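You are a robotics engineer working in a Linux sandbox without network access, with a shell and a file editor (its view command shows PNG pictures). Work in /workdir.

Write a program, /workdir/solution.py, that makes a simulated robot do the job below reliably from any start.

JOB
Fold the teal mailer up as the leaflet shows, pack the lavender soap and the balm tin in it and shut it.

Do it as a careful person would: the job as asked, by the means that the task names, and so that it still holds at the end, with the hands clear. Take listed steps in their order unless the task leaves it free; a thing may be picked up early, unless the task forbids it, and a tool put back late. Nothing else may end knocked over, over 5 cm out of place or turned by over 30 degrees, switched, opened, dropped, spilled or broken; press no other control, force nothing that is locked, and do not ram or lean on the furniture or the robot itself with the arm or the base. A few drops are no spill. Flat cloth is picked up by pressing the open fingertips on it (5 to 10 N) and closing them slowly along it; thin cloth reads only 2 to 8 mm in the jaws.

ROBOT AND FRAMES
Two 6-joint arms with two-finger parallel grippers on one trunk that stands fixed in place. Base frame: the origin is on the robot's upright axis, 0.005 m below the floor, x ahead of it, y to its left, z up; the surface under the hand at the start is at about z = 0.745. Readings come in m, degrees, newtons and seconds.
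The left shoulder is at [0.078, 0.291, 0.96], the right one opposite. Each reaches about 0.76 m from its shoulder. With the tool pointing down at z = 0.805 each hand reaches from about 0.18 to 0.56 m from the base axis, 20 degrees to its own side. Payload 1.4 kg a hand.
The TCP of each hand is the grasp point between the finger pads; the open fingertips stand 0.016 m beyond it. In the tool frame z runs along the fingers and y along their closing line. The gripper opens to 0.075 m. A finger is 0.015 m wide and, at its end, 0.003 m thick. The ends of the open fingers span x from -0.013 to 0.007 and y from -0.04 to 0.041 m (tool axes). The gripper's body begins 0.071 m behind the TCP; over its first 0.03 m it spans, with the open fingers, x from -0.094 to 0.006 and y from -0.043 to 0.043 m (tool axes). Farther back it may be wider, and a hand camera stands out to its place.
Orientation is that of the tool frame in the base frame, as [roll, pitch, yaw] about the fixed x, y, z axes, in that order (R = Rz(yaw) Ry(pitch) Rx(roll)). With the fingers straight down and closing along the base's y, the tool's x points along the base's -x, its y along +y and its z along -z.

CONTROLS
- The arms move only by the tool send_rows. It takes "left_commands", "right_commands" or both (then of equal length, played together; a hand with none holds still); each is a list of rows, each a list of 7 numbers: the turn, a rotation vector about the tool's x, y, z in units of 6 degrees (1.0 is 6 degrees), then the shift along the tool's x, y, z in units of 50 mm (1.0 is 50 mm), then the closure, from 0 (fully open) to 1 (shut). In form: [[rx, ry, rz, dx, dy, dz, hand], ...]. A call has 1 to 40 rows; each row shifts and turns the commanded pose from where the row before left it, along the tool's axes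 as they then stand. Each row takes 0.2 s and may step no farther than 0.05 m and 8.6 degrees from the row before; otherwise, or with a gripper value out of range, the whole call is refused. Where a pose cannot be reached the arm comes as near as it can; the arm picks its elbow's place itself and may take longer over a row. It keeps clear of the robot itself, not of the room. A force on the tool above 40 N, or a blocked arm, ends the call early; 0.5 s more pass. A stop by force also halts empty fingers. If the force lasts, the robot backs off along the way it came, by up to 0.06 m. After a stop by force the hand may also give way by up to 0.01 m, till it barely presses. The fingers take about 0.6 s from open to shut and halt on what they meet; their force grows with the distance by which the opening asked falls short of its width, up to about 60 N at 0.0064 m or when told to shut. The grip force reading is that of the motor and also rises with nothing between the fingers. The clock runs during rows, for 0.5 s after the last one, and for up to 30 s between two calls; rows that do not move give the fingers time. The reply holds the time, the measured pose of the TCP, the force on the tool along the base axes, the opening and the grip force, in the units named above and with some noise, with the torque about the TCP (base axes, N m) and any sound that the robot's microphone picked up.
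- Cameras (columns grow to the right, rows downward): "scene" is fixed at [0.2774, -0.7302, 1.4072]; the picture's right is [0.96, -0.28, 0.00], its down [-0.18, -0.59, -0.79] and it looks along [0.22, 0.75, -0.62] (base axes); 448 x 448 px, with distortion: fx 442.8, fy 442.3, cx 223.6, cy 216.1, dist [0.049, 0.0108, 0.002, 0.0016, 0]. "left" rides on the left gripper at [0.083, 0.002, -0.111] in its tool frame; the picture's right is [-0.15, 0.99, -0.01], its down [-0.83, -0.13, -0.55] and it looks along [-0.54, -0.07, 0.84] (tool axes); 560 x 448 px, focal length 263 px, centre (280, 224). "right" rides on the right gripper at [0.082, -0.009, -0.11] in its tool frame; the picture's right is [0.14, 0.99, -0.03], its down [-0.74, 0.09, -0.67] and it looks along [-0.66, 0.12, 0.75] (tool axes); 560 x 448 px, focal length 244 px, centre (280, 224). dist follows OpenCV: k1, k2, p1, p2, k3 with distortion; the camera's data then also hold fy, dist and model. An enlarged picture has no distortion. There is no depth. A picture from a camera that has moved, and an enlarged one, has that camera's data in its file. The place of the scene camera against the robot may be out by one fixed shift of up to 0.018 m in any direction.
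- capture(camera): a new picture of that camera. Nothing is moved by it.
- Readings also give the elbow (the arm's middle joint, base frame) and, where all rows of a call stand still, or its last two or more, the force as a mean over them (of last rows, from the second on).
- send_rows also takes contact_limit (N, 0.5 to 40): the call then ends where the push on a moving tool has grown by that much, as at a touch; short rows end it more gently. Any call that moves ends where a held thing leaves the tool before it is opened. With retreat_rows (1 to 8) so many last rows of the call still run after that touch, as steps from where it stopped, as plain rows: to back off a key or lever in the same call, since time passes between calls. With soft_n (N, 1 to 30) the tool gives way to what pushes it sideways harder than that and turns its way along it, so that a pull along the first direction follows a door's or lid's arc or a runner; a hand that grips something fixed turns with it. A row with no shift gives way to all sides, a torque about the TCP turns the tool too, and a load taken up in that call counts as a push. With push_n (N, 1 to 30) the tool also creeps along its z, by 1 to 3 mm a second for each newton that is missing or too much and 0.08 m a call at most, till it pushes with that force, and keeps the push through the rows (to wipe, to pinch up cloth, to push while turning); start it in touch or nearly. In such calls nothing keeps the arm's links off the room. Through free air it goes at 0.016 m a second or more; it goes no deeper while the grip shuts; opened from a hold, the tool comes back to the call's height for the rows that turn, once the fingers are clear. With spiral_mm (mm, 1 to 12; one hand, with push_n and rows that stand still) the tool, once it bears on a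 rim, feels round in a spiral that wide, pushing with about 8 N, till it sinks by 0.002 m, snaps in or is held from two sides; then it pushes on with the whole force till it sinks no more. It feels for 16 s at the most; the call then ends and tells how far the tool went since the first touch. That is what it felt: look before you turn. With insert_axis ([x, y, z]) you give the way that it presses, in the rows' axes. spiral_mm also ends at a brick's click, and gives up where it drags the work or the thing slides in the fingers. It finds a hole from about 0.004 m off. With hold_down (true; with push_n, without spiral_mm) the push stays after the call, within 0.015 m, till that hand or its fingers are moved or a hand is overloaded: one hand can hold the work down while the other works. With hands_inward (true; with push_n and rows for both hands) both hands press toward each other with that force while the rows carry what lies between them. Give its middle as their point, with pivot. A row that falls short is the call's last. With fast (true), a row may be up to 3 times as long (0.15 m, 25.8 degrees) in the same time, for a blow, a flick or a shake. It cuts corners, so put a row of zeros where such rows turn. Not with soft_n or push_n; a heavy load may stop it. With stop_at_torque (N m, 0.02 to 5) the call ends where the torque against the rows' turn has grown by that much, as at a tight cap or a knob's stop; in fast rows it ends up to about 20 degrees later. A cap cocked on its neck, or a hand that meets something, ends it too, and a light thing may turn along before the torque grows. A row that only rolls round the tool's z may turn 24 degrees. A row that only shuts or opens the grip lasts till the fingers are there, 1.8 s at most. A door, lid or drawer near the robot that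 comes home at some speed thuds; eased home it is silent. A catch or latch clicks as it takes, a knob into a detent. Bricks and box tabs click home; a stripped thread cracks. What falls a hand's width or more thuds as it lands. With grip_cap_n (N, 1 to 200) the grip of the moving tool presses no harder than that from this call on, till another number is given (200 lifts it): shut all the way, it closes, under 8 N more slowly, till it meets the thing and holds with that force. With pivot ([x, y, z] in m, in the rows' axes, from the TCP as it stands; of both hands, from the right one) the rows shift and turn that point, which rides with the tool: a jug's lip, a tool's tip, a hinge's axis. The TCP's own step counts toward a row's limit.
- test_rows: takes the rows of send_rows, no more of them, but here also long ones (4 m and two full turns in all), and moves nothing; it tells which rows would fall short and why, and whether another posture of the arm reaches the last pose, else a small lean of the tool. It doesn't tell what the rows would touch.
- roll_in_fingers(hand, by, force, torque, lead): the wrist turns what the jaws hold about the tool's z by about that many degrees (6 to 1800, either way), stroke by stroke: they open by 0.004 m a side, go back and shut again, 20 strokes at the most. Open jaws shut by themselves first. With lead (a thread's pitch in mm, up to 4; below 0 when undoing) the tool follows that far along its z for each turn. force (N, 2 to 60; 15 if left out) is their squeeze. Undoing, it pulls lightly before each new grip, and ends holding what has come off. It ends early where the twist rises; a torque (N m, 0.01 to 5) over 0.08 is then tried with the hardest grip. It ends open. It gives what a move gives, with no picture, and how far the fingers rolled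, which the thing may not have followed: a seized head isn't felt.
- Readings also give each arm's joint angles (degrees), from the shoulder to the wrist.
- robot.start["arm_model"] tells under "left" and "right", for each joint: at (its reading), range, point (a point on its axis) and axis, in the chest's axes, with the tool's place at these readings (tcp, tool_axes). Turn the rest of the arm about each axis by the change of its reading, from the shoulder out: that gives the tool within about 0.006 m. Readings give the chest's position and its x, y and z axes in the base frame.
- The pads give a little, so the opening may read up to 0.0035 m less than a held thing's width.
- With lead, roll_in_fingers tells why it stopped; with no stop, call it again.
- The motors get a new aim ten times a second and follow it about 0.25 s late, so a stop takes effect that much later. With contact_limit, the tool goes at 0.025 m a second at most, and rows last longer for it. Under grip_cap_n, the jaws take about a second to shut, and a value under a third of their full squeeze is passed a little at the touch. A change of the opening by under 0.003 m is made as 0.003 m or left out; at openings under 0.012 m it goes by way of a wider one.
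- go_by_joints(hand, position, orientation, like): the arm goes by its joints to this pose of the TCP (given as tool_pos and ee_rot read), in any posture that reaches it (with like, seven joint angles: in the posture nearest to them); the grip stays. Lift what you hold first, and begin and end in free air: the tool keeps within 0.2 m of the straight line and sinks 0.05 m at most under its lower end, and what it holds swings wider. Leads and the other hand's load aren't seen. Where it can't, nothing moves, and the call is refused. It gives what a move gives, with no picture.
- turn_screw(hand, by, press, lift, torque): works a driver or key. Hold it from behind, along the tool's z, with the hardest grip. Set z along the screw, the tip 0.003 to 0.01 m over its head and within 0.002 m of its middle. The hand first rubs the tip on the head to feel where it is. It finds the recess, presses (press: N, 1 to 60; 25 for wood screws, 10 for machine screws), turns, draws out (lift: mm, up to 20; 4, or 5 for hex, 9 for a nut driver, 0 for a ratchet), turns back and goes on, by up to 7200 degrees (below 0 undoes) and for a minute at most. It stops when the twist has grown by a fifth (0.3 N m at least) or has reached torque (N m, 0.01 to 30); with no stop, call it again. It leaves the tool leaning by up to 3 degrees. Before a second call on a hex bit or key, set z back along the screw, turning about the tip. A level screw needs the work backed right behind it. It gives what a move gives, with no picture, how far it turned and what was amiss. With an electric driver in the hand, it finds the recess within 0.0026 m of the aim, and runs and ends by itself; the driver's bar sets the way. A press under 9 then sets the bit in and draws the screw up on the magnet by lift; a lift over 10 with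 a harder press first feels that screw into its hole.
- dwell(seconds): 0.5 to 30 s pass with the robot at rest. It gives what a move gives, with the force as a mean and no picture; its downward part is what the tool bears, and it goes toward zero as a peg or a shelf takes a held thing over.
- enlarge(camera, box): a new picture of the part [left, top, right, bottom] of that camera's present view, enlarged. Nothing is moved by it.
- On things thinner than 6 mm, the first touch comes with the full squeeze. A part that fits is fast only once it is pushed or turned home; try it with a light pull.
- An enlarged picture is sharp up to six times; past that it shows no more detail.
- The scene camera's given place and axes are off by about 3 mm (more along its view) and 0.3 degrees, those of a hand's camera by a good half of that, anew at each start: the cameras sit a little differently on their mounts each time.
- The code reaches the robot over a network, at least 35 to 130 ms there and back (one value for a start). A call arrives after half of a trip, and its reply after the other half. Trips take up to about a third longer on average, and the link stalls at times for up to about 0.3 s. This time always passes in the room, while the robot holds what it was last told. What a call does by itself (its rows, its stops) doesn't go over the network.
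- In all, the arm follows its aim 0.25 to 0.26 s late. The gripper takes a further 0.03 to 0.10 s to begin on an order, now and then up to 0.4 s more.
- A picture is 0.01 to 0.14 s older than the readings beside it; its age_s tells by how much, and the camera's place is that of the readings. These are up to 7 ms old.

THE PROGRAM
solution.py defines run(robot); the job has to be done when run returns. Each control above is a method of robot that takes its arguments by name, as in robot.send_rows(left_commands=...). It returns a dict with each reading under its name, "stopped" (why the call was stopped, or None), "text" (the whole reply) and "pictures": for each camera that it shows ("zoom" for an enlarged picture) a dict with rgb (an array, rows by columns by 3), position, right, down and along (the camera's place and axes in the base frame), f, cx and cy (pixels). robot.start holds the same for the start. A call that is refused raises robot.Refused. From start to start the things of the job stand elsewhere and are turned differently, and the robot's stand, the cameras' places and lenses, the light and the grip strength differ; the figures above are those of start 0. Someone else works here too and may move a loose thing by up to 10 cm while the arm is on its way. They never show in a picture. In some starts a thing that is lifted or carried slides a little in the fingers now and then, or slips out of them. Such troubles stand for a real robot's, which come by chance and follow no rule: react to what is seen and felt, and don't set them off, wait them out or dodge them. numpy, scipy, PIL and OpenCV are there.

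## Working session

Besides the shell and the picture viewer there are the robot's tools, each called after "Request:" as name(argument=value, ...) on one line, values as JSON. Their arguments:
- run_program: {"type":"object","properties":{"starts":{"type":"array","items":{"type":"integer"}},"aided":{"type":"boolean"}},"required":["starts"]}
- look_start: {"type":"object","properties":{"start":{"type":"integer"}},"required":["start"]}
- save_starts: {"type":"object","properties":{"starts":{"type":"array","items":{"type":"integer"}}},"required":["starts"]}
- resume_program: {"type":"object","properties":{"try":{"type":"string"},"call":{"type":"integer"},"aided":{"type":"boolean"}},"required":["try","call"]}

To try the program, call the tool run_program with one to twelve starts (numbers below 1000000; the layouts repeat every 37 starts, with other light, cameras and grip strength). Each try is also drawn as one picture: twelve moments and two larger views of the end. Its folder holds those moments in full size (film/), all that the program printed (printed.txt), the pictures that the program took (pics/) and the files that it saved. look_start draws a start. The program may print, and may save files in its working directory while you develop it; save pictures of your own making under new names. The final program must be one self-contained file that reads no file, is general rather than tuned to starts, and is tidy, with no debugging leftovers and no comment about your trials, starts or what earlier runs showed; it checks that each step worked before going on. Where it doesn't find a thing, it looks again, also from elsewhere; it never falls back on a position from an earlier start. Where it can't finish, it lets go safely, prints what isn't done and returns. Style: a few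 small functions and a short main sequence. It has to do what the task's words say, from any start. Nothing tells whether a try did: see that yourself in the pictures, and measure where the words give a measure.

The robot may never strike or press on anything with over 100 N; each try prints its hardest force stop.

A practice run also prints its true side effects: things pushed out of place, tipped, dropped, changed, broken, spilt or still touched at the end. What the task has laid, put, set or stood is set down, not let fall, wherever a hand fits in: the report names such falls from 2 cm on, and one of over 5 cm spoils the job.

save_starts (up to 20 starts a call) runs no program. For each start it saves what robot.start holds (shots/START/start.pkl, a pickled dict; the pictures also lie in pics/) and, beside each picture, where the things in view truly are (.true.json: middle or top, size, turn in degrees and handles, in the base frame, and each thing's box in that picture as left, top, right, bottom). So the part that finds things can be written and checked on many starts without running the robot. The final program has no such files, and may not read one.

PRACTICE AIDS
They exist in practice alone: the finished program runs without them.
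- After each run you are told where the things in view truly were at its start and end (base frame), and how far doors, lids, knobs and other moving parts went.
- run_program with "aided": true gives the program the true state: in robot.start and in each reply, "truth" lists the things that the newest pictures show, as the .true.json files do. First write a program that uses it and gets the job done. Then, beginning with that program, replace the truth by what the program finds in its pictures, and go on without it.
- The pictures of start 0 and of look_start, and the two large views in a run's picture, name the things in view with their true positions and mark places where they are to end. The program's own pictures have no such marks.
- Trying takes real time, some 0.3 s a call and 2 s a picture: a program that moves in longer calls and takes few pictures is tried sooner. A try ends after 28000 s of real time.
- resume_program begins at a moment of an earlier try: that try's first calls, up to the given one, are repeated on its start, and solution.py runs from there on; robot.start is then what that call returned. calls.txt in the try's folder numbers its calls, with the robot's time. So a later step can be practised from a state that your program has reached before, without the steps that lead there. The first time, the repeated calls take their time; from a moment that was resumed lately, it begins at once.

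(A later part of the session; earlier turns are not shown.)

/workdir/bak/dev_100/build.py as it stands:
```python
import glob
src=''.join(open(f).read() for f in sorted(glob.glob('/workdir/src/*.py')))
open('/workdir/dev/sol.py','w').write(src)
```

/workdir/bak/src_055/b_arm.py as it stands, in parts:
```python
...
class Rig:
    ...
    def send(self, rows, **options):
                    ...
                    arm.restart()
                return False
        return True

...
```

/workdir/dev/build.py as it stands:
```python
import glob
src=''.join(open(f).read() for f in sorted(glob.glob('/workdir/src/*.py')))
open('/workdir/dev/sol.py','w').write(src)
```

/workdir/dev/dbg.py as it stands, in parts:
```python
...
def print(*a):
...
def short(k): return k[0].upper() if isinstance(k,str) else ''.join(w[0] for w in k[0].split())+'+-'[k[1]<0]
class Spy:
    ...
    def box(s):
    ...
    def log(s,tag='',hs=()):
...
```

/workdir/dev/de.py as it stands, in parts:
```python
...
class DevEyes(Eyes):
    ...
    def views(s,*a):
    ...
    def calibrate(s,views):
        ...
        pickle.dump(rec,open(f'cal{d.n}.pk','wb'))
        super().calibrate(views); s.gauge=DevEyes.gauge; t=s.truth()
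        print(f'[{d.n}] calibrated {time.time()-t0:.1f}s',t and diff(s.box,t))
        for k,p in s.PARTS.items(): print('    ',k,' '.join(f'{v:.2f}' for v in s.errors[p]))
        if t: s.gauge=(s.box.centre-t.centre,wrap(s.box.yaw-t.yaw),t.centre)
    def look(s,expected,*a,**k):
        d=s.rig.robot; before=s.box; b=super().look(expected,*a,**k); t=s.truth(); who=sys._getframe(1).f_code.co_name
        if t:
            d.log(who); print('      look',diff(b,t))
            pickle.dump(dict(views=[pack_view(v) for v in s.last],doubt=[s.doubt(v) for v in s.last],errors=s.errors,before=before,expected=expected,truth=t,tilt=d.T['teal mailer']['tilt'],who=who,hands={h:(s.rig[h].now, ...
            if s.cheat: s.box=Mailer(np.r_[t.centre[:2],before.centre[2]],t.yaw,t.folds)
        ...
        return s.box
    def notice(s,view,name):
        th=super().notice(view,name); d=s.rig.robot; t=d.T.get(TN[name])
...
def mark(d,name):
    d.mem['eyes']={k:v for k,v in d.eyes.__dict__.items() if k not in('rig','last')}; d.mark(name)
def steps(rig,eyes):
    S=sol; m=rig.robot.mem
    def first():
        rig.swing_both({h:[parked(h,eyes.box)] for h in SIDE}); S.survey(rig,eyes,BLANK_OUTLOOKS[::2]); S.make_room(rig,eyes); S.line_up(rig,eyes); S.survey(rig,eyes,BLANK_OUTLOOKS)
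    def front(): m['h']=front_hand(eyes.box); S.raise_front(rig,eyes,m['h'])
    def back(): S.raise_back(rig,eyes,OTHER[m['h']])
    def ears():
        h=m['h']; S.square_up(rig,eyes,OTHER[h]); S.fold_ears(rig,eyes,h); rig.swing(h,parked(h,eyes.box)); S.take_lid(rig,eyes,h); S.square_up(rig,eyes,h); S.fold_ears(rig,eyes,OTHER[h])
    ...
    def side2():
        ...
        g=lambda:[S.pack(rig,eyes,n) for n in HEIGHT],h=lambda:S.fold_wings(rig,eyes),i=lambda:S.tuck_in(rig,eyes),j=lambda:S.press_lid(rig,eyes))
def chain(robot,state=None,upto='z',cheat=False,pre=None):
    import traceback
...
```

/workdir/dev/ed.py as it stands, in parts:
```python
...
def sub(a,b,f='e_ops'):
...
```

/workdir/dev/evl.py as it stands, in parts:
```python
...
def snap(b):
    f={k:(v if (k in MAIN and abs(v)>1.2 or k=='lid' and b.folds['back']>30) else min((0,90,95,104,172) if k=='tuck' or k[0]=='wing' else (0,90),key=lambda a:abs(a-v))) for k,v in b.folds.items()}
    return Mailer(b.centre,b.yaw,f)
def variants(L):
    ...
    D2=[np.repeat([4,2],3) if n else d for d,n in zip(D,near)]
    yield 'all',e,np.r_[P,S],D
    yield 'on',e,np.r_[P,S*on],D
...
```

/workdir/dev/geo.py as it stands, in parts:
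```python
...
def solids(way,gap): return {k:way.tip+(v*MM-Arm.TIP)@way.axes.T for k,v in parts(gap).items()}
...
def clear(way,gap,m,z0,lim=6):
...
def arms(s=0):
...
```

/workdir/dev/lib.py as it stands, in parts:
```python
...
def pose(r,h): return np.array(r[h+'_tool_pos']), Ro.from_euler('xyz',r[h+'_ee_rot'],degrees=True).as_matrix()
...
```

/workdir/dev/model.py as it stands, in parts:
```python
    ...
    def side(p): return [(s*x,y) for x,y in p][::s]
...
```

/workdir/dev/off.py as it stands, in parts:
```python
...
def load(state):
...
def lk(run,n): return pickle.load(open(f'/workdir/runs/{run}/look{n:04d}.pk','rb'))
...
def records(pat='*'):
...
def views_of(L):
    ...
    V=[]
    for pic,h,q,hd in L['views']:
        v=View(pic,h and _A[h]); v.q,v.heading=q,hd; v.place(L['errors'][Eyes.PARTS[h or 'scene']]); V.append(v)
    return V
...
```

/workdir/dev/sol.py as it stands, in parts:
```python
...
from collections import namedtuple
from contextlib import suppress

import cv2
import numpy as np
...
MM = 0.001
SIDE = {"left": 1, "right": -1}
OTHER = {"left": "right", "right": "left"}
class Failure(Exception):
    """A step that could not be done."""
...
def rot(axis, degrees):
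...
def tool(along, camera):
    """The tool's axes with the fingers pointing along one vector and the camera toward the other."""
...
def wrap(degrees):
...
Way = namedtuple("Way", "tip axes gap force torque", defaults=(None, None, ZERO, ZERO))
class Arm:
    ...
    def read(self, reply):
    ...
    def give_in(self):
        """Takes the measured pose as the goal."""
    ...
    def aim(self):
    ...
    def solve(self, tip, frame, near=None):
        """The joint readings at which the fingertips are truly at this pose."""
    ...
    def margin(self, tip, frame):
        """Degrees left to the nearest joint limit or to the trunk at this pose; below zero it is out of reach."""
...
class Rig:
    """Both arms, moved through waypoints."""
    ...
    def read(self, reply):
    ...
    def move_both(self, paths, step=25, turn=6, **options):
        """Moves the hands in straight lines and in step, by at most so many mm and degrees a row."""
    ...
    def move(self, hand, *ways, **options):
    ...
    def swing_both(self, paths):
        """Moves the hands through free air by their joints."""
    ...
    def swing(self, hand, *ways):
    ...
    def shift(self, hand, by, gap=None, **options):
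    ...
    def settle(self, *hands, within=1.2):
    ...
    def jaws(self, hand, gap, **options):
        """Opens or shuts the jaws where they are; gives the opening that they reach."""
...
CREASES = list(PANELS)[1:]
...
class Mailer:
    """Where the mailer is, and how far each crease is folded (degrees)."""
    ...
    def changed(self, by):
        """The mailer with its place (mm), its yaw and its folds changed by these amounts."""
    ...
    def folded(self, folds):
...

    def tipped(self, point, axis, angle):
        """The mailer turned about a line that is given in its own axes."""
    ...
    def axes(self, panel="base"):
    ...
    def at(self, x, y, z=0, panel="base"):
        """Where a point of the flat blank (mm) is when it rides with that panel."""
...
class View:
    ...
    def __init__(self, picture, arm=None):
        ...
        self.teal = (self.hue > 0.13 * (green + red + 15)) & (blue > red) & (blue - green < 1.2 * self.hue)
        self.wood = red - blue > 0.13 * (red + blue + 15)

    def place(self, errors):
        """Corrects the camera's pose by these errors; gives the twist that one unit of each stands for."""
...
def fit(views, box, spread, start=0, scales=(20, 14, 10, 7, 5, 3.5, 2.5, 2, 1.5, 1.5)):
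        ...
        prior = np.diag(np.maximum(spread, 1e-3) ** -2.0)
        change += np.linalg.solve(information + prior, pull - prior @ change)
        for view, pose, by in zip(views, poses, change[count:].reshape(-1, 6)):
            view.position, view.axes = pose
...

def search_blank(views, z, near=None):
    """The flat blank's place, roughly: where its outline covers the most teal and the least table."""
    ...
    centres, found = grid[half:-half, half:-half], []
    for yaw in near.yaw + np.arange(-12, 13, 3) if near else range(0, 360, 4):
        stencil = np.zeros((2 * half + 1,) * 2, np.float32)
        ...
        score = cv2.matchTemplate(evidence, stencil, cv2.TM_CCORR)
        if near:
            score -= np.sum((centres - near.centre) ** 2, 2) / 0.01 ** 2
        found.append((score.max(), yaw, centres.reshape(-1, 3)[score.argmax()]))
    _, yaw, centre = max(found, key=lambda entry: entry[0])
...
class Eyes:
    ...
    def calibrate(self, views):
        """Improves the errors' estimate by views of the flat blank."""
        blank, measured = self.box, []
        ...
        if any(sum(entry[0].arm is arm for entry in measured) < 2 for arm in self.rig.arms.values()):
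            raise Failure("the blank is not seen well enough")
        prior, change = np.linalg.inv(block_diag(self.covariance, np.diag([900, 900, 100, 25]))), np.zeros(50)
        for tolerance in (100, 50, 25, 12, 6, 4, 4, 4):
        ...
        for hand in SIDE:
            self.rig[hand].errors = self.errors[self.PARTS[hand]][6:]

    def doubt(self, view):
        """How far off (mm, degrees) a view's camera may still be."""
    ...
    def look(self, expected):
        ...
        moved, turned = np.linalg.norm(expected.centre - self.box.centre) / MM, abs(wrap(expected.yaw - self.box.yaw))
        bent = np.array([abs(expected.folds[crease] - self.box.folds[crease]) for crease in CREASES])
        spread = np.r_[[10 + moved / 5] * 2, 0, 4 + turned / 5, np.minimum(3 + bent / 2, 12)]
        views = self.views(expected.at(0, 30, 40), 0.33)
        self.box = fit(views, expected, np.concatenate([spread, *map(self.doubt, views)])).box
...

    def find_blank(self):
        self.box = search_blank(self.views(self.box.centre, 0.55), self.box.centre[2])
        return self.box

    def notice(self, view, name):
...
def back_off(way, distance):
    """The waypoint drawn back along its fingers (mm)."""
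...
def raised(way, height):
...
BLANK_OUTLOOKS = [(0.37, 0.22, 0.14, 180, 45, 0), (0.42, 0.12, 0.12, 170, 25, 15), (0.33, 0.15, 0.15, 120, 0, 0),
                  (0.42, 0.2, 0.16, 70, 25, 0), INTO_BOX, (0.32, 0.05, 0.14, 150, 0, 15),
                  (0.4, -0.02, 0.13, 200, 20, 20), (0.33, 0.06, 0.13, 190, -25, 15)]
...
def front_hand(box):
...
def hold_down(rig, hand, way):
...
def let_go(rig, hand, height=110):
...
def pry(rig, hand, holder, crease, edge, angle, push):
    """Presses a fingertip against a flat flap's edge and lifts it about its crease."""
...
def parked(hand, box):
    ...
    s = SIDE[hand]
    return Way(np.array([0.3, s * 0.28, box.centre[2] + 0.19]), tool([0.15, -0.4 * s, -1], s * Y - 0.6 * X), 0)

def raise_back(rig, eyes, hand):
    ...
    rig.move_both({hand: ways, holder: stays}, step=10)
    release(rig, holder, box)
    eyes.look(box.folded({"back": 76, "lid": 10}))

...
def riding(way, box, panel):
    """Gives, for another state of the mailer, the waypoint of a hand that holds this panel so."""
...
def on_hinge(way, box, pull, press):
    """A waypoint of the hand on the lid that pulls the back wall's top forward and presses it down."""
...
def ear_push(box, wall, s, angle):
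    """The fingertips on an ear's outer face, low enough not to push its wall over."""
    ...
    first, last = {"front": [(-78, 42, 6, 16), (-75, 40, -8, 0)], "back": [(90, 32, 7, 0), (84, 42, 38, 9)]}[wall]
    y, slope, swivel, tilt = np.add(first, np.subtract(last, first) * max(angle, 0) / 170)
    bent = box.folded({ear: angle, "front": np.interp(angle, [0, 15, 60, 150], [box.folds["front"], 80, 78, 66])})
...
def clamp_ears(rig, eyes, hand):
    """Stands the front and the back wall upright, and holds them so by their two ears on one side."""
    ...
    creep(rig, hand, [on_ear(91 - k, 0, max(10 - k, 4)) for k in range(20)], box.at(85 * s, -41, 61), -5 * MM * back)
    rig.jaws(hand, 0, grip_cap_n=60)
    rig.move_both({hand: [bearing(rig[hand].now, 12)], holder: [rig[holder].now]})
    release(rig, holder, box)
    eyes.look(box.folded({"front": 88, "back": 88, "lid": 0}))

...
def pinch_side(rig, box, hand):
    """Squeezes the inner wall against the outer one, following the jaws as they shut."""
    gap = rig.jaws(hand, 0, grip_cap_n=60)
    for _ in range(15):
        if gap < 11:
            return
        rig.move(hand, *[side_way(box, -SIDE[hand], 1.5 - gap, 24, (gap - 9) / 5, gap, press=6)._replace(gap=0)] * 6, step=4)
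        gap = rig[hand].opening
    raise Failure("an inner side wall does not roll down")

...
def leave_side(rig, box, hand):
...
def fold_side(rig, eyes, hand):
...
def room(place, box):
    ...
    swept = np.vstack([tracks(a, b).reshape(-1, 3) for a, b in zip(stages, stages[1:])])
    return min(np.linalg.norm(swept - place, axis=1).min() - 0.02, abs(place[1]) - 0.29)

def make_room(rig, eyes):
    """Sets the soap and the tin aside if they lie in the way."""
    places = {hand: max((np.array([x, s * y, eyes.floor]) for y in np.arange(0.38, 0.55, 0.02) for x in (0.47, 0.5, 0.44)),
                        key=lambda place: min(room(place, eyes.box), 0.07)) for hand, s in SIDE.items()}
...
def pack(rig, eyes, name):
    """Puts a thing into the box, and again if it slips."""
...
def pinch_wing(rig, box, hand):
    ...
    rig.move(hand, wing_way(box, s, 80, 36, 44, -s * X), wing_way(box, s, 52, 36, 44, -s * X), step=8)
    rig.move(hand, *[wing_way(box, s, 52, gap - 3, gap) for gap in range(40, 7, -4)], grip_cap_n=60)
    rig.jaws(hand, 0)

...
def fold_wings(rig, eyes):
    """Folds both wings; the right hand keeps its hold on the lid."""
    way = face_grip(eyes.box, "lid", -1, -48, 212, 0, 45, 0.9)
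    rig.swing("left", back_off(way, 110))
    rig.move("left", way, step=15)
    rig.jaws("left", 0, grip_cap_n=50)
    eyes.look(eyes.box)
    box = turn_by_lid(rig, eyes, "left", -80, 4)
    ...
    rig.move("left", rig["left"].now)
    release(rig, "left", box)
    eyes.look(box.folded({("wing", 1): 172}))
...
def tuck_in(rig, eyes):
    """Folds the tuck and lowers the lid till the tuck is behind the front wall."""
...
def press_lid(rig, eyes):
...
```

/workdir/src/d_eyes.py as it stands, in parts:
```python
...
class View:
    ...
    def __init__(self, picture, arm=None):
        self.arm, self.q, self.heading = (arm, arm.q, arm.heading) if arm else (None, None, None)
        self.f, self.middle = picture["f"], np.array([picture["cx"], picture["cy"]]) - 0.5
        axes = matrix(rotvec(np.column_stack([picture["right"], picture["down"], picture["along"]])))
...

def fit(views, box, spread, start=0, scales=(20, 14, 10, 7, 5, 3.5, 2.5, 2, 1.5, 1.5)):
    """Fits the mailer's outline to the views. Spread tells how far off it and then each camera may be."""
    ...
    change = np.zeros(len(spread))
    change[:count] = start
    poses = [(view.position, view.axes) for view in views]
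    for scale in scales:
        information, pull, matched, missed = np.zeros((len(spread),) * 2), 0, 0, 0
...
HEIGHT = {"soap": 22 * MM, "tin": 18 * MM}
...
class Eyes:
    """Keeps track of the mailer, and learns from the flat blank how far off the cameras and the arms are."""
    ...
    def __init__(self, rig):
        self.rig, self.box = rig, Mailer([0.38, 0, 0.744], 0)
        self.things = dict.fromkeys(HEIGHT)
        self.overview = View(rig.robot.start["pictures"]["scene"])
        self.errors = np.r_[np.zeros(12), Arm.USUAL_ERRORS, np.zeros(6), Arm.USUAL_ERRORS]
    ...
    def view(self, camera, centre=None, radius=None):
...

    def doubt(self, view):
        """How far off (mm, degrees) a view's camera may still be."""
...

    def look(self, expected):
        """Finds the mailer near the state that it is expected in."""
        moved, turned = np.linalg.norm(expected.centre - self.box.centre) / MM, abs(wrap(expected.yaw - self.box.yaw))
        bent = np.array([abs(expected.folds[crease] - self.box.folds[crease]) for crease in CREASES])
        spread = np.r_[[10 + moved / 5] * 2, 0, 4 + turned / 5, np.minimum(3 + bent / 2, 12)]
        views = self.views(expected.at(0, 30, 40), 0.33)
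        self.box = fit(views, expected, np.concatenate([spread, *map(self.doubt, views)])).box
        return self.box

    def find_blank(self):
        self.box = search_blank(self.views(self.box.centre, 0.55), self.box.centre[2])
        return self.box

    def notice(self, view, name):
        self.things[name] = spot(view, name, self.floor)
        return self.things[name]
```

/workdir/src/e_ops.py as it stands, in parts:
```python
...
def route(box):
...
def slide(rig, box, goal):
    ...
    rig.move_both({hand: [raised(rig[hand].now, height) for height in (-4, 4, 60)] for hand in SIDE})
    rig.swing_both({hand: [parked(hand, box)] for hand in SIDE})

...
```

```bash
cd /workdir && dev/py - <<'E'
from ed import *
sub('''        self.wood = red - blue > 0.13 * (red + blue + 15)
''','''        warm = red - blue > 0.13 * (red + blue + 15)
        self.wood = warm & (red - blue > 0.4 * np.median(np.r_[(red - blue)[warm], 0]))
''','d_eyes')
sub('''        bent = np.array([abs(expected.folds[crease] - self.box.folds[crease]) for crease in CREASES])
        spread = np.r_[[10 + moved / 5] * 2, 0, 4 + turned / 5, np.minimum(3 + bent / 2, 12)]
''','''        play = [min(4 + abs(angle - self.box.folds[crease]) / 2, 10) if angle and crease in ("front", "back", "lid") else 0
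                for crease, angle in expected.folds.items()]
        spread = np.r_[[10 + moved / 5] * 2, 0, 4 + turned / 5, play]
''','d_eyes')
sub('''        change += np.linalg.solve(information + prior, pull - prior @ change)
''','''        change += np.linalg.solve(information + prior, pull - prior @ change) * (spread > 0)
''','d_eyes')
sub('tool([0.15, -0.4 * s, -1], s * Y - 0.6 * X)','tool([0.25, -0.6 * s, -1], s * Y - 1.3 * X)')
E
python3 dev/build.py
cat > tmp/t.py <<'E'
from off import *
A,mem=load('101_start1/c'); t=lk('101_start1',222)['truth']; z0=t.centre[2]-.0015
for wall in('front','back'):
  for ang in (0,20,60,120,170):
    w=ear_push(t,wall,1,ang); S=solids(w,0)
    print(wall,ang,{k:round((v[:,2].min()-z0)/MM) for k,v in S.items() if k in('f1','cam','plate')},(S['cam'].min(0)*1000).round()[:2],(S['cam'].max(0)*1000).round()[:2])
for s in range(8):
    r=pickle.load(open(f'shots/{s}/start.pkl','rb')); A=arms(s); print([ (A[h].pose[1].T@(r['pictures'][h]['position']-A[h].pose[0])*1000).round() for h in SIDE])
E
dev/py tmp/t.py; dev/py - <<'E'
from ed import *
t=open('/workdir/dev/evl.py').read(); a=t.index("    yield 'all'"); b=t.index("def one")
open('/workdir/dev/evl.py','w').write((t[:a]+"    S=np.minimum(4+bent/2,10)*on*main\n    yield 'near',e,np.r_[P,S],D2\n    yield 'main',e,np.r_[P,S],D\n"+t[b:]).replace('abs(v)>1.2','abs(v)>6'))
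E
OMP_NUM_THREADS=1 dev/py dev/evl.py
```

```text
front 0 {'f1': 12, 'plate': 48, 'cam': 15} [ 273. -306.] [ 314. -266.]
front 20 {'f1': 19, 'plate': 57, 'cam': 23} [ 300. -304.] [ 340. -265.]
front 60 {'f1': 23, 'plate': 65, 'cam': 30} [ 333. -288.] [ 371. -251.]
front 120 {'f1': 27, 'plate': 73, 'cam': 34} [ 350. -250.] [ 384. -211.]
front 170 {'f1': 18, 'plate': 67, 'cam': 24} [ 338. -230.] [ 375. -189.]
back 0 {'f1': 28, 'plate': 68, 'cam': 12} [ 418. -307.] [ 454. -267.]
back 20 {'f1': 31, 'plate': 71, 'cam': 17} [ 393. -305.] [ 431. -263.]
back 60 {'f1': 34, 'plate': 75, 'cam': 25} [ 349. -285.] [ 390. -241.]
back 120 {'f1': 33, 'plate': 73, 'cam': 27} [ 314. -235.] [ 359. -187.]
back 170 {'f1': 25, 'plate': 65, 'cam': 20} [ 314. -200.] [ 361. -151.]
[array([  83.,    2., -112.]), array([  81.,   -7., -109.])]
[array([  87.,   11., -113.]), array([  79.,   -3., -108.])]
[array([  82.,    3., -113.]), array([  78.,   -8., -109.])]
[array([  85.,   11., -108.]), array([  75.,   -3., -105.])]
[array([  79.,    6., -107.]), array([  84.,   -3., -110.])]
[array([  80.,    6., -109.]), array([  79.,   -8., -111.])]
[array([  80.,    8., -111.]), array([  78.,   -7., -110.])]
[array([  83.,    2., -112.]), array([  79.,   -7., -106.])]
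near     rms [1.4 0.3 3.3 0.9 1.7 2.2] 95% [2.7 0.5 7.5 2.1 3.4 4.1] max [ 5.3  1.4 20.3  4.3  9.3 10.9]
main     rms [1.4 0.3 3.4 1.9 1.7 5.5] 95% [2.7 0.4 7.5 2.1 3.4 3.8] max [ 4.4  1.5 19.5 21.8  9.1 68.6]
082_start0/0204 square_up [ 1.3 -0.3 -0.2  3.8 -6.   1.6]
082_start0/0213 fold_ears [ 1.1 -0.  -7.2  0.1 -0.   1.3]
083_start9/0266 first_side [  3.8   0.3 -11.    1.4  -1.4   4.6]
083_start9/0322 first_side [ 2.4 -0.2 11.   2.1 -1.9  0.5]
090_start4/0241 clamp_ears [  1.    0.  -11.   -2.2   2.8   1.2]
090_start4/0295 fold_side [ 1.7  0.6  8.6  1.2 -1.2  1.4]
091_start4/0241 clamp_ears [  0.7   0.1 -10.8  -2.1   2.8   1.5]
091_start4/0286 fold_side [ 2.6  0.2 -2.2 -1.   9.1 11. ]
096_start4/0267 clamp_ears [ 1.2 -0.1 18.6  0.6 -1.2  0.9]
096_start4/0309 fold_side [ 2.7  0.1  0.5 21.8  6.4 68.6]
097_start4/0263 clamp_ears [  1.2   0.1 -10.6  -2.1   2.8   1.7]
097_start4/0305 fold_side [ 0.6  0.2 -4.1 -0.8  6.3  7.3]
100_start4/0409 fold_wings [ 1.1  1.3 -2.6 -4.3  5.7  2.8]
100_start4/0459 press_lid [ 0.9  0.1 -0.3 -0.8 -5.2  9.6]
101_start0/0173 square_up [ 4.4 -0.2 -0.5  0.   0.4  3.8]
101_start0/0411 fold_wings [ 1.3 -0.6  9.3 -1.1  1.7  2. ]
101_start0/0435 turn_by_lid [ 2.8 -1.5 -0.3  1.1 -0.4  3.5]
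101_start0/0481 press_lid [ 0.9  0.2 -0.4 -0.1 -5.   8.1]
101_start1/0190 square_up [ 4.4 -0.1  0.1 -0.4  0.5  4.7]
101_start1/0272 clamp_ears [ 1.3 -0.  19.5 -2.   2.9  1.8]
101_start9/0285 clamp_ears [ 3.   0.  -7.5 -2.1  2.5  2. ]
```

```bash
cd /workdir && dev/py - <<'E'
from ed import *
t=open('/workdir/src/d_eyes.py').read()
a=t.index('    def doubt(self'); b=t.index('    def find_blank')
t=t[:a]+'''    def look(self, expected):
        """Finds the mailer near the state that it is expected in, or farther off if it has been moved."""
        moved, turned = expected.apart(self.box)
        play = [min(4 + abs(angle - self.box.folds[crease]) / 2, 10) if angle and crease in ("front", "back", "lid") else 0
                for crease, angle in expected.folds.items()]
        self.latest = views = self.views(expected.at(0, 30, 40), 0.33)
        spread = np.concatenate([[10 + moved / 5] * 2, [0, 4 + turned / 5], play, *(view.doubt for view in views)])
        found = fit(list(map(copy, views)), expected, spread)
        if found.missed > 0.7 * found.matched:
            around = [expected.changed(np.r_[x, y, np.zeros(18)]) for x in range(-100, 101, 20) for y in range(-100, 101, 20)]
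            other = fit(list(map(copy, views)), max(around, key=self.agreement), spread)
            found = max(found, other, key=lambda entry: entry.matched - entry.missed / 2 - entry.box.apart(expected)[0])
        self.box = found.box
        return self.box

    def agreement(self, box):
        return sum(view.agreement(box) for view in self.latest)

'''+t[b:]
open('/workdir/src/d_eyes.py','w').write(t)
sub('''        self.f, self.middle =''','''        holding = arm and (arm.load.any() or arm.opening > arm.gap + 1)
        self.doubt = np.repeat([3.5, 1.8] if holding else [1, 0.25] if arm else [1, 0.02], 3)
        self.f, self.middle =''','d_eyes')
sub("def fit(views, box, spread, start=0, scales=(20, 14, 10, 7, 5, 3.5, 2.5, 2, 1.5, 1.5)):","def fit(views, box, spread):",'d_eyes')
sub("    change[:count] = start\n","",'d_eyes')
sub("    for scale in scales:","    for scale in (20, 14, 10, 7, 5, 3.5, 2.5, 2, 1.5, 1.5):",'d_eyes')
sub("        self.things = dict.fromkeys(HEIGHT)\n","        self.things, self.latest = dict.fromkeys(HEIGHT), []\n",'d_eyes')
sub("from contextlib import suppress\n","from contextlib import suppress\nfrom copy import copy\n",'a_head')
sub('''    def tipped(self''','''    def apart(self, other):
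        """How far the two differ in place (mm) and in yaw."""
        return np.array([np.linalg.norm(self.centre - other.centre) / MM, abs(wrap(self.yaw - other.yaw))])

    def tipped(self''','c_mailer')
sub("doubt=[s.doubt(v) for v in s.last]","doubt=[v.doubt for v in s.last]",'dev/de.py')
sub("not in('rig','last')","not in('rig','last','latest')",'dev/de.py')
sub("for pic,h,q,hd in L['views']:","for (pic,h,q,hd),d in zip(L['views'],L['doubt']):",'dev/off.py')
sub("v.q,v.heading=q,hd;","v.q,v.heading=q,hd; v.doubt=np.repeat([3.5,1.8],3) if d[0]>1.5 else d;",'dev/off.py')
E
python3 dev/build.py
cat > dev/evl.py <<'E'
from off import *
from multiprocessing import Pool
MAIN=('front','back','lid')
def snap(b):
    f={k:(v if (k in MAIN and abs(v)>6 or k=='lid' and b.folds['back']>30) else min((0,90,95,104,172) if k=='tuck' or k[0]=='wing' else (0,90),key=lambda a:abs(a-v))) for k,v in b.folds.items()}
    if f['back']>30 and not f['lid']: f['lid']=-2
    return Mailer(b.centre,b.yaw,f)
def eyes_of(L):
    e=Eyes.__new__(Eyes); e.box=snap(L['before']); V=views_of(L); e.views=lambda *a:V; e.latest=V; return e
def one(L):
    t=L['truth']; out={}; Q=[]; f0=sol.fit
    def f(*a): r=f0(*a); Q.append((r.matched,r.missed)); return r
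    sol.fit=f; rng=np.random.default_rng(int(L['id'][-4:]))
    for name in sys.argv[2:] or ['same']:
        e=eyes_of(L); x=snap(L['expected']); Q.clear()
        if name=='moved':
            by=np.r_[(rot(Z,rng.uniform(0,360))@X*rng.uniform(40,100)),rng.normal()*5,np.zeros(16)]; x=x.changed(by); e.box=e.box.changed(by)
        b=e.look(x)
        out[name]=[np.linalg.norm((b.centre-t.centre)[:2])/MM,wrap(b.yaw-t.yaw),*[b.folds[c]-t.folds[c] for c in MAIN],np.linalg.norm(b.at(0,212,0,'lid')-t.at(0,212,0,'lid'))/MM,10*Q[0][1]/Q[0][0]]
    sol.fit=f0
    return L['id'],L['who'],out
if __name__=='__main__':
    R=Pool(2).map(one,list(records(sys.argv[1])),4)
    for n in R[0][2]:
        E=np.abs([r[2][n] for r in R]); print(f'{n:8}','rms',np.sqrt((E**2).mean(0)),'95%',np.percentile(E,95,0),'max',E.max(0))
        for i,w,o in R:
            if (np.abs(o[n])>[5,1.6,15,5,7,8,99]).any(): print(i,w,np.array(o[n]))
E
OMP_NUM_THREADS=1 dev/py dev/evl.py '10*' same moved
```

```text
same     rms [1.4 0.3 2.7 1.  1.7 2.1 1.3] 95% [2.5 0.5 4.3 2.1 4.5 4.1 2.7] max [ 4.5  1.6 19.3  4.3  5.6  9.6  3.6]
100_start4/0459 press_lid [ 0.9  0.1 -0.3 -0.8 -5.2  9.6  1.5]
101_start0/0481 press_lid [ 0.9  0.2 -0.4 -0.1 -5.   8.1  0.9]
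101_start1/0272 clamp_ears [ 2.4  0.4 19.3  2.1 -2.4  0.6  3.2]
moved    rms [ 1.9  0.3  2.4  3.2  4.3 11.6  2.5] 95% [ 2.7  0.5  6.3  2.3  8.5 21.9  5.5] max [10.6  1.9  8.3 23.9 26.1 69.   8.8]
100_start4/0427 fold_wings [ 2.2 -0.3 -0.  18.3  8.2 64.2  5.3]
100_start4/0432 turn_by_lid [ 1.6  0.2 -0.   6.6 11.5 34.7  6.5]
100_start4/0437 tuck_in [ 2.3  0.1  0.2  0.5 12.6 20.5  3. ]
100_start4/0459 press_lid [ 0.9  0.2 -0.3 -0.7 -5.2  9.5  1.5]
101_start0/0189 fold_ears [ 1.2  0.  -0.  -0.8  9.9 14.2  2.8]
101_start0/0252 clamp_ears [ 0.5  0.  -6.  -2.7 26.1 34.1  4.4]
101_start0/0431 fold_wings [10.6  1.9  3.8  2.   2.7  1.1  6.7]
101_start0/0435 turn_by_lid [ 3.3 -1.6 -0.2  1.  -0.1  4.   1.8]
101_start9/0235 square_up [ 1.   0.2  0.  -1.  20.8 29.8  4.1]
101_start9/0251 fold_ears [ 1.1  0.2  0.5 23.9  2.7 69.   2.8]
101_start9/0483 press_lid [ 1.5  0.2 -0.6  0.2 -5.4  8.4  0.6]
```

```bash
cd /workdir && dev/py - <<'E'
from ed import *
sub("        if found.missed > 0.7 * found.matched:","        if found.missed > 0.4 * found.matched or found.box.apart(expected)[0] > 18:",'d_eyes')
sub('''            raise Failure("the blank is not seen well enough")
''','''            return False
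''','d_eyes')
sub('''by views of the flat blank."""''','''by views of the flat blank; tells whether they show enough of it."""''','d_eyes')
sub('''            self.rig[hand].errors = self.errors[self.PARTS[hand]][6:]
''','''            self.rig[hand].errors = self.errors[self.PARTS[hand]][6:]
        return True
''','d_eyes')
sub('''        self.box = search_blank(self.views(self.box.centre, 0.55), self.box.centre[2])
        return self.box
''','''        self.box = search_blank(self.views(self.box.centre, 0.55), self.box.centre[2])
        return self.look(self.box)
''','d_eyes')
sub('''def search_blank(views, z, near=None):''','''def search_blank(views, z):''','d_eyes')
sub('''near.yaw + np.arange(-12, 13, 3) if near else range(0, 360, 4)''','range(0, 360, 4)','d_eyes')
sub('''        if near:
            score -= np.sum((centres - near.centre) ** 2, 2) / 0.01 ** 2
''','','d_eyes')
sub('''    def find_blank(self)''','''    def judge(self, crease, *angles):
        """Sets a crease to the one of these angles that the last look speaks for."""
        self.box = max((self.box.folded({crease: angle}) for angle in angles), key=self.agreement)
        return self.box.folds[crease]

    def find_blank(self)''','d_eyes')
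put('''def checked(trouble, tries=3):
    """Has a step repeated till it tells that it has worked; if it never does, it fails with these words."""
    def decorate(step):
        def repeated(*args):
            for _ in range(tries):
                if result := step(*args):
                    return result
            raise Failure(trouble)
        return repeated
    return decorate''','Failure','a_head')

p='/workdir/src/e_ops.py'; t=open(p).read()
t=re.sub(r'rig\.swing\(([\w\[\]"]+), parked\([^)]*\)\)',r'park(rig, \1)',t)
t=t.replace('rig.swing_both({hand: [parked(hand, box)] for hand in SIDE})','park(rig, *SIDE)')
open(p,'w').write(t)
drop('parked')
put('''def park(rig, *hands):
    """Takes these hands out of the way, with their cameras on the working place."""
    rig.swing_both({hand: [Way(np.array([0.3, 0.28 * s, 0.935]), tool([0.25, -0.6 * s, -1], s * Y - 1.3 * X), 0)]
                    for hand, s in SIDE.items() if hand in hands})


def grips_card(rig, hand, force):
    return 1.3 < rig.jaws(hand, 0, grip_cap_n=force) < 4.5''','raised')
put('''@checked("the blank is not seen well enough")
def survey(rig, eyes, outlooks):
    """Finds the blank, and calibrates the arms on pictures of it."""
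    box = eyes.find_blank()
    views = eyes.views(box.at(0, 80), 0.3)
    for hand in SIDE:
        views += [view_from(rig, eyes, hand, outlook) for outlook in outlooks]
        park(rig, hand)
    return eyes.look(box).apart(box)[0] < 8 and eyes.calibrate(views)


@checked("the blank does not slide into place", 8)
def line_up(rig, eyes):
    """Slides the blank to the middle, with its lid to one side."""
    def in_place():
        return (route(eyes.box)[0].apart(eyes.box) < [18, 6]).all()

    if not in_place():
        slide(rig, eyes.box, route(eyes.box)[0])
        eyes.find_blank()
    return in_place()'''.replace('\n\n\n@','\n\n\n@')) if 0 else None
E
cat > dev/ed.py <<'E'
# helper: replace / insert / delete top-level defs in src files
import re
def span(t,name):
    m=re.search(r'^(@.*\n)?(def|class) %s\b'%re.escape(name),t,re.M); assert m,name
    n=re.search(r'\n\n\n(?=\S)',t[m.start():]); return m.start(),(m.start()+n.end() if n else len(t))
def put(code,after=None,f='e_ops'):
    p=f'/workdir/src/{f}.py'; t=open(p).read()
    for c in re.split(r'\n\n\n(?=def |class |@)',code.strip('\n')):
        name=re.search(r'^(?:def|class) (\w+)',c,re.M)[1]
        if re.search(r'^(def|class) %s\b'%name,t,re.M): a,b=span(t,name)
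        else: a=b=span(t,after)[1]
        t=t[:a].rstrip('\n')+'\n\n\n'+c+'\n\n\n'+t[b:] if not t[:a].rstrip().split('\n')[-1].startswith('#') else t[:a]+c+'\n\n\n'+t[b:]
        after=name
    open(p,'w').write(t.rstrip('\n')+'\n')
def drop(*names,f='e_ops'):
    p=f'/workdir/src/{f}.py'; t=open(p).read()
    for n in names: a,b=span(t,n); t=t[:a]+t[b:]
    open(p,'w').write(t.rstrip('\n')+'\n')
def sub(a,b,f='e_ops'):
    p=f'/workdir/{f}' if '.' in f else f'/workdir/src/{f}.py'; t=open(p).read(); assert t.count(a)==1,(t.count(a),a); open(p,'w').write(t.replace(a,b))
E
python3 dev/build.py
cat > tmp/t.py <<'E'
from off import *
A=arms(0)
for x in(.35,.365,.38):
  for y in(.045,.069):
    print(x,y,[(yaw,round(min(A['left'].margin(*face_grip(Mailer([x,y,.745],yaw,{'front':a}),'front',1,-28,-91)[:2]) for a in range(30,156,5)))) for yaw in(150,158,165,172,180)])
b=Mailer([.381,.058,.74],173); q=None
for a in range(30,156,12):
    w=face_grip(b.folded({'front':a}),'front',1,-28,-91); q=A['left'].solve(w.tip,w.axes,q); print(a,np.degrees(q).round())
print(route(b)[0].centre*1000)
E
dev/py tmp/t.py
```

```text
0.35 0.045 [(150, 21), (158, 8), (165, -9), (172, -90), (180, -90)]
0.35 0.069 [(150, 20), (158, 18), (165, 3), (172, -12), (180, -90)]
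0.365 0.045 [(150, 20), (158, 9), (165, -10), (172, -90), (180, -90)]
0.365 0.069 [(150, 20), (158, 19), (165, 3), (172, -14), (180, -90)]
0.38 0.045 [(150, 20), (158, 10), (165, -16), (172, -90), (180, -90)]
0.38 0.069 [(150, 20), (158, 21), (165, 2), (172, -20), (180, -90)]
30 [ -0.  46. 120. -13.  31.  19.]
42 [  4.  39. 121.  -6.  44.  17.]
54 [  9.  33. 121.  -0.  57.  16.]
66 [ 16.  30. 119.   6.  71.  17.]
78 [ 22.  29. 115.  12.  84.  19.]
90 [ 29.  32. 109.  20.  97.  21.]
102 [ 35.  37. 101.  29. 110.  24.]
114 [ 40.  44.  91.  39. 121.  28.]
126 [ 45.  54.  78.  53. 130.  33.]
138 [ 48.  67.  60.  70. 139.  40.]
150 [ 50.  88.  27.  98. 146.  50.]
[365.   73.9 740. ]
```

```bash
cd /workdir && dev/py - <<'E'
from ed import *
put('''@checked("the blank is not seen well enough")
def survey(rig, eyes, outlooks):
    """Finds the blank, and calibrates the arms on pictures of it."""
    box = eyes.find_blank()
    views = eyes.views(box.at(0, 80), 0.3)
    for hand in SIDE:
        views += [view_from(rig, eyes, hand, outlook) for outlook in outlooks]
        park(rig, hand)
    return eyes.look(box).apart(box)[0] < 8 and eyes.calibrate(views)


def lined_up(box):
    return (route(box)[0].apart(box) < [18, 6]).all()


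@checked("the blank does not slide into place", 8)
def line_up(rig, eyes):
    """Slides the blank to the middle, with its lid to one side."""
    if not lined_up(eyes.box):
        slide(rig, eyes.box, route(eyes.box)[0])
        eyes.find_blank()
    return lined_up(eyes.box)''')
drop('lined_up')
put('''def lined_up(box):
    return (route(box)[0].apart(box) < [18, 6]).all()''','slide')
put('''def front_grip(box, s, angle, z=0, gap=0):
    return face_grip(box.folded({"front": angle}), "front", s, -28 * s, -91, z, gap)


def grip_front(rig, box, hand):
    """Gets a finger under the front wall's lifted edge and grips it; tells whether the jaws hold it."""
    s = SIDE[hand]
    grip = front_grip(box, s, 30, 8, 30)
    path = [Way(box.at(-20 * s, y, z), grip.axes, 30) for y, z in ((-142, 63), (-127, 19), (-120, 15), (-100, 15), (-92, 29))]
    rig.move(hand, *path[:2])
    rig.settle(hand)
    rig.move(hand, *path[2:], grip, step=6)
    if grips_card(rig, hand, 40):
        return True
    rig.move(hand, grip, *path[::-1], step=10)
    return False


@checked("the front wall cannot be gripped", 4)
def take_front(rig, eyes, hand):
    """Pries the front wall up and grips it, while the other hand holds the base down."""
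    line_up(rig, eyes)
    box, x, held = eyes.box, -28 * SIDE[hand], False
    holder = Way(box.at(x, 0), box.axes() @ rot(X, -40) @ tool(-Z, SIDE[hand] * X), 0, -26 * Z)
    hold_down(rig, OTHER[hand], holder)
    if eyes.look(box).apart(box)[0] < 15:
        pry(rig, hand, holder, eyes.box.at(x, -56.5), eyes.box.at(x, -121.5), 45, 14)
        held = grip_front(rig, eyes.look(eyes.box.folded({"front": 15})), hand)
    let_go(rig, OTHER[hand])
    park(rig, *([OTHER[hand]] if held else SIDE))
    return held


def raise_front(rig, eyes, hand):
    """Folds the front wall far over, so that it stays up, and turns the blank by it."""
    take_front(rig, eyes, hand)
    s, z = SIDE[hand], eyes.box.centre[2]
    box = Mailer([0.365, 0.07 * s, z], 90 + 65 * s)
    rig.move(hand, front_grip(box, s, 35), step=8, turn=3)
    rig.move(hand, *[front_grip(box, s, angle)._replace(force=-4 * Z) for angle in (*range(35, 156, 10), *range(140, 79, -20))])
    box = Mailer([0.365, 0.045 * s, z], 90 + 103 * s, {"front": 72})
    rig.move(hand, front_grip(box, s, 72), step=10, turn=4)
    require(holds_card(rig[hand]), "the front wall has slipped out of the jaws")
    eyes.look(box)''','face_grip')
put('''def holds_card(arm):
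    return 1.3 < arm.opening < 4.5


def grips_card(rig, hand, force):
    rig.jaws(hand, 0, grip_cap_n=force)
    return holds_card(rig[hand])''','park')
put('''def require(condition, trouble):
    if not condition:
        raise Failure(trouble)''','Failure','a_head')
put('''def lid_grip(box, s, back, lid, push=0, press=0, gap=0):
    """The jaws on the lid's corner, with the back wall and the lid folded so far."""
    bent = box.folded({"back": back, "lid": lid})
    return on_hinge(face_grip(bent, "lid", s, 42 * s, 212, 0, gap, 0.9), bent, push, press)


@checked("the lid cannot be gripped")
def take_flat_lid(rig, eyes, hand):
    """Pries the lid's end up and grips it, while the other hand holds the front wall."""
    box, s = eyes.box, -SIDE[hand]
    pry(rig, hand, rig[OTHER[hand]].aim._replace(force=-6 * Z), box.at(-25 * s, 121.4), box.at(-25 * s, 290.3), 50, 6)
    box = eyes.look(box.folded({"lid": 15}))
    grip = lid_grip(box, s, 0, 25, gap=75)
    outside = grip._replace(tip=grip.tip + box.axes() @ [40 * s, 85, 0] * MM)
    path = [raised(outside, 40), raised(outside, 6), raised(grip, 6)]
    rig.swing(hand, path[0])
    rig.move(hand, *path, grip._replace(gap=20), step=12)
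    if grips_card(rig, hand, 50):
        return True
    rig.move(hand, *path[::-1], step=12)
    park(rig, hand)
    eyes.look(box.folded({"lid": 5}))
    return False


def raise_back(rig, eyes, hand):
    """Folds the back wall far over by the lid, and keeps the lid; the other hand lets the front wall go."""
    take_flat_lid(rig, eyes, hand)
    box, s = eyes.box, -SIDE[hand]
    stages = [(10, 20, 2, 0), (20, 15, 6, 0), (30, 10, 9, 0), (45, 5, 9, 1), (60, 0, 8, 1), (90, 0, 5, 1), (105, 0, 5, 2),
              (120, -8, 5, 3), (135, -20, 4, 5), (145, -34, 2, 8), (125, -15, 1, 3), (100, -5, 0, 1), (76, 10, 0, 0)]
    stays = [front_grip(box, s, np.interp(back, [74, 110], [72, 48]))
             ._replace(force=box.axes() @ [0, 0.4 * push * (back < 80), -3]) for back, _, push, _ in stages]
    rig.move_both({hand: [lid_grip(box, s, *stage) for stage in stages], OTHER[hand]: stays}, step=10)
    require(holds_card(rig[hand]), "the lid has slipped out of the jaws")
    release(rig, OTHER[hand])
    require(eyes.look(box.folded({"back": 79, "lid": 6})).folds["back"] > 55, "the back wall does not stand")


def release(rig, hand):
    rig.jaws(hand, 40)
    rig.move(hand, back_off(rig[hand].aim, 100))
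    park(rig, hand)''','raise_front')
put('''@checked("the lid cannot be gripped", 4)
def take_lid(rig, eyes, hand, x):
    """Grips the upright lid's corner, so far (mm) from its middle."""
    box = eyes.box
    way = face_grip(box, "lid", -SIDE[hand], -x * SIDE[hand], 212, 0, 45, 0.9)
    rig.swing(hand, back_off(way, 110))
    if holds_card(rig[OTHER[hand]]) or eyes.look(box).apart(box)[0] < 10:
        rig.move(hand, way, step=15)
        if grips_card(rig, hand, 50):
            return True
        rig.move(hand, way, back_off(way, 110))
    park(rig, hand)
    eyes.look(eyes.box)
    return False


def hand_over(rig, eyes, hand):
    """Takes the lid over from the other hand."""
    take_lid(rig, eyes, hand, 54)
    rig.move(OTHER[hand], rig[OTHER[hand]].now)
    release(rig, OTHER[hand])


@checked("the mailer does not get to the working place")
def square_up(rig, eyes, hand):
    """Carries the mailer by its lid to the working place, and holds it down there."""
    upright = {"back": 84, "lid": 3}
    goal = Mailer([0.385, 0, eyes.box.centre[2]], -90, {**eyes.box.folds, **upright})
    rig.move(hand, riding(rig[hand].now, eyes.box, "lid")(goal), step=10, turn=4)
    require(holds_card(rig[hand]), "the lid has slipped out of the jaws")
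    box = eyes.look(goal).folded(upright)
    way = riding(rig[hand].now, eyes.box, "lid")(box)
    rig.move(hand, way, on_hinge(way, box, 0, 4), step=5)
    return (eyes.look(box).apart(goal) < [22, 5]).all()''')
put('''def sweep_ear(rig, box, hand, wall):
    """Folds an ear flat against its wall, from where it springs back to square."""
    s = -SIDE[hand]
    path = [ear_push(box, wall, s, angle) for angle in range(0, 171, 10)]
    beside = path[0]._replace(tip=path[0].tip + box.axes() @ ([0, 16, 4] if wall == "back" else [0, -22, 6]) * MM)
    rig.swing(hand, beside._replace(tip=beside.tip + box.axes() @ [50 * s, 0, 45] * MM))
    rig.move(hand, raised(beside, 4), step=10)
    rig.settle(hand, within=2)
    if rig.move(hand, beside, *path, path[-1], step=8):
        rig.move(hand, *[Way(*way[:2]) for way in path[-2:5:-2]])
    rig.shift(hand, box.axes() @ [80 * s, 0, 35] * MM)


@checked("an ear does not stay folded")
def fold_ears(rig, eyes, hand):
    """Folds the two ears on this hand's side, while the other hand holds the lid."""
    square_up(rig, eyes, OTHER[hand])
    ears = {wall: (wall + " ear", -SIDE[hand]) for wall in ("back", "front")}
    for wall, ear in ears.items():
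        if not eyes.box.folds[ear]:
            sweep_ear(rig, eyes.box, hand, wall)
    park(rig, hand)
    eyes.look(eyes.box.folded({"front": 57, **dict.fromkeys(ears.values(), 90)}))
    return all([eyes.judge(ear, 90, 0) for ear in ears.values()])''','ear_push')
sub("* max(angle, 0) / 170","* angle / 170")
sub("    release(rig, holder, box)\n","    release(rig, holder)\n")
sub('''    rig.jaws(hand, 0, grip_cap_n=60)
    rig.move_both({hand: [bearing''','''    require(grips_card(rig, hand, 60), "the ears are not between the jaws")
    rig.move_both({hand: [bearing''')
sub('''{"front": 88, "back": 88, "lid": 0}''','''{"front": 87, "back": 87, "lid": -2}''')
sub('''    gap = rig.jaws(hand, 0, grip_cap_n=60)
    for _ in range(15):
        if gap < 11:
            return
''','''    gap = rig.jaws(hand, 0, grip_cap_n=60)
    for _ in range(20):
        if gap < 11:
            break
''')
sub('''    raise Failure("an inner side wall does not roll down")''','''    require(7 < gap < 11, "an inner side wall does not roll down")''')
put('''def fold_box(rig, eyes):
    first = front_hand(eyes.box)
    second = OTHER[first]
    raise_front(rig, eyes, first)
    raise_back(rig, eyes, second)
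    fold_ears(rig, eyes, first)
    hand_over(rig, eyes, first)
    fold_ears(rig, eyes, second)
    clamp_ears(rig, eyes, second)
    fold_side(rig, eyes, first)
    leave_side(rig, eyes, second)
    fold_side(rig, eyes, second)
    leave_side(rig, eyes, first, second)''','fold_side')
put('''def leave_side(rig, eyes, *hands):
    for hand in hands:
        rig.move(hand, rig[hand].now)
        rig.jaws(hand, 26)
        rig.shift(hand, eyes.box.axes() @ [0, -25, 75] * MM)
        park(rig, hand)
    eyes.look(eyes.box)''')
sub("abs(place[1]) - 0.29)","abs(place[1]) - 0.33)")
sub("np.arange(0.38, 0.55, 0.02)","np.arange(0.4, 0.55, 0.02)")
sub('''    way = face_grip(eyes.box, "lid", -1, -48, 212, 0, 45, 0.9)
    rig.swing("left", back_off(way, 110))
    rig.move("left", way, step=15)
    rig.jaws("left", 0, grip_cap_n=50)
''','''    take_lid(rig, eyes, "left", 48)
''')
sub('release(rig, "left", box)','release(rig, "left")')
sub('''for gap in range(40, 7, -4)], grip_cap_n=60)
    rig.jaws(hand, 0)''','''for gap in range(40, 7, -4)], grip_cap_n=60)
    require(rig.jaws(hand, 0) > 4, "a wing does not fold")''')
open('/workdir/src/f_main.py','w').write('''

# ---------------------------------------------------------------- the job

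def lay_out(rig, eyes):
    park(rig, *SIDE)
    survey(rig, eyes, BLANK_OUTLOOKS[::2])
    make_room(rig, eyes)
    line_up(rig, eyes)
    survey(rig, eyes, BLANK_OUTLOOKS)


def pack_both(rig, eyes):
    for name in HEIGHT:
        pack(rig, eyes, name)


def shut(rig, eyes):
    fold_wings(rig, eyes)
    tuck_in(rig, eyes)
    press_lid(rig, eyes)


def withdraw(rig, hand):
    """Takes the load off a hand, lets go, and draws it back."""
    arm = rig[hand]
    arm.give_in()
    rig.move(hand, arm.now)
    rig.jaws(hand, min(arm.opening + 20, 75))
    rig.move(hand, raised(back_off(arm.now, 80), 20), step=10)
    park(rig, hand)


def run(robot):
    rig = Rig(robot)
    eyes = Eyes(rig)
    job = {"laying the blank out": lay_out, "folding the mailer up": fold_box,
           "packing the soap and the tin": pack_both, "shutting the lid": shut}
    try:
        for name in list(job):
            job[name](rig, eyes)
            del job[name]
    except (Failure, robot.Refused) as trouble:
        print(f"Stopped: {trouble}. Not done: {', '.join(job)}.")
        for hand in SIDE:
            with suppress(Failure, robot.Refused):
                withdraw(rig, hand)
''')
t=open('/workdir/dev/de.py').read(); a=t.index('def steps('); b=t.index('def chain(')
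t=t[:a]+'''def steps(rig,eyes):
    S=sol; m=rig.robot.mem; A=rig,eyes; h=lambda:m['h']; o=lambda:OTHER[m['h']]
    def front(): m['h']=front_hand(eyes.box); S.raise_front(*A,h())
    return dict(a=lambda:S.lay_out(*A),b=front,c=lambda:S.raise_back(*A,o()),d=lambda:(S.fold_ears(*A,h()),S.hand_over(*A,h()),S.fold_ears(*A,o())),
        e=lambda:(S.clamp_ears(*A,o()),S.fold_side(*A,h())),f=lambda:(S.leave_side(*A,o()),S.fold_side(*A,o()),S.leave_side(*A,h(),o())),
        g=lambda:S.pack_both(*A),h=lambda:S.fold_wings(*A),i=lambda:S.tuck_in(*A),j=lambda:S.press_lid(*A))
'''+t[b:]
t=t.replace('''    def notice(s,view''','''    def judge(s,k,*a):
        print('judge',short(k),[round(s.agreement(s.box.folded({k:x}))-s.agreement(s.box.folded({k:a[0]}))) for x in a[1:]]); return super().judge(k,*a)
    def notice(s,view''')
open('/workdir/dev/de.py','w').write(t)
E
cat > dev/sm <<'E'
#!/usr/bin/env python3
# sm N : only anomalies + state at marks of the last N runs
import sys,re,glob,os
def tidy(t):
    t=re.sub(r' (o|t|i|fe|be)[+-](8[6-9]|9[0-4])(?=\s|$)','',t).replace('array','').replace(' t0 ',' '); return re.sub(r' +',' ',t)
for d in sorted(glob.glob('/workdir/runs/*'),key=lambda p:[int(x) for x in re.findall(r'\d+',p)])[-int(sys.argv[1]):]:
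    t=open(d+'/log.txt').read() if os.path.exists(d+'/log.txt') else ''
    t=re.sub(r'\n +(scene|left|right) .*','',t); t=re.sub(r'\n +look',' |',t); out=[]; last=''; marks=''; J=''
    for l in t.split('\n'):
        if l.startswith('MARK'): marks+=' '+l.split('/')[1].replace(' call ','')
        elif l.startswith('judge'): J+=' '+l.split(' ',2)[2].strip('[]')
        elif 'click' in l and 'stopped' not in l: marks+='*'*l.count('click')
        elif 'calibrated' in l:
            if 'False' in l: out.append(l)
        elif 'notice' in l:
            if re.search(r'(left|right) None',l): marks+='?'
        elif ' box[' in l and ' exc ' not in l and '] . ' not in l:
            last=l; e=l.split('|')[1] if '|' in l else 'd[0 0 0] dy0'; n=[float(x) for x in re.findall(r'-?\d+\.?\d*',e)[:4]]
            bad=max(map(abs,n[:2]))>4.5 or abs(n[3])>1.6 or any(abs(int(a)-int(b))>(6 if k[0] in 'BL' else 15) for k,a,b in re.findall(r'([A-Z]|[a-z]+[+-])(-?\d+)/(-?\d+)',e))
            if bad: out.append(l)
            elif 'clamp_ears' in l: marks+='('+' '.join(re.findall(r' [FB]\d+',l.split('|')[0])).strip()+')'
        elif l.strip():
            if l.startswith('EXC') and last not in out: out.append(last)
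            out.append(l.replace(' (the readings are from after the stop)','').replace('; the commanded pose is now the measured one','')[:220])
    print('===',os.path.basename(d),tidy(marks),'J',J)
    for l in out+([] if 'EXC' in t else ['END '+last.split('|')[0]]): print(tidy(l))
E
chmod +x dev/sm
dev/py - <<'E'
from ed import *
sub("        super().calibrate(views); s.gauge","        ok=super().calibrate(views); s.gauge",'dev/de.py')
sub("calibrated {time.time()-t0:.1f}s'","calibrated {ok}'",'dev/de.py')
sub("wrap(s.box.yaw-t.yaw),t.centre)\n","wrap(s.box.yaw-t.yaw),t.centre)\n        s.calibrated=True; return ok\n",'dev/de.py')
sub("        if t:\n            d.log(who)","        if not s.__dict__.get('calibrated',d.n>60): pass\n        elif t:\n            d.log(who)",'dev/de.py')
E
python3 dev/build.py; grep -n "parked" src/*.py dev/de.py; dev/py -c "import de"
cat > solution.py <<'E'
import sys; sys.path.insert(0,'/workdir/dev')
from de import *
def run(robot):
    chain(robot)
E
```

```text
(no output)
```

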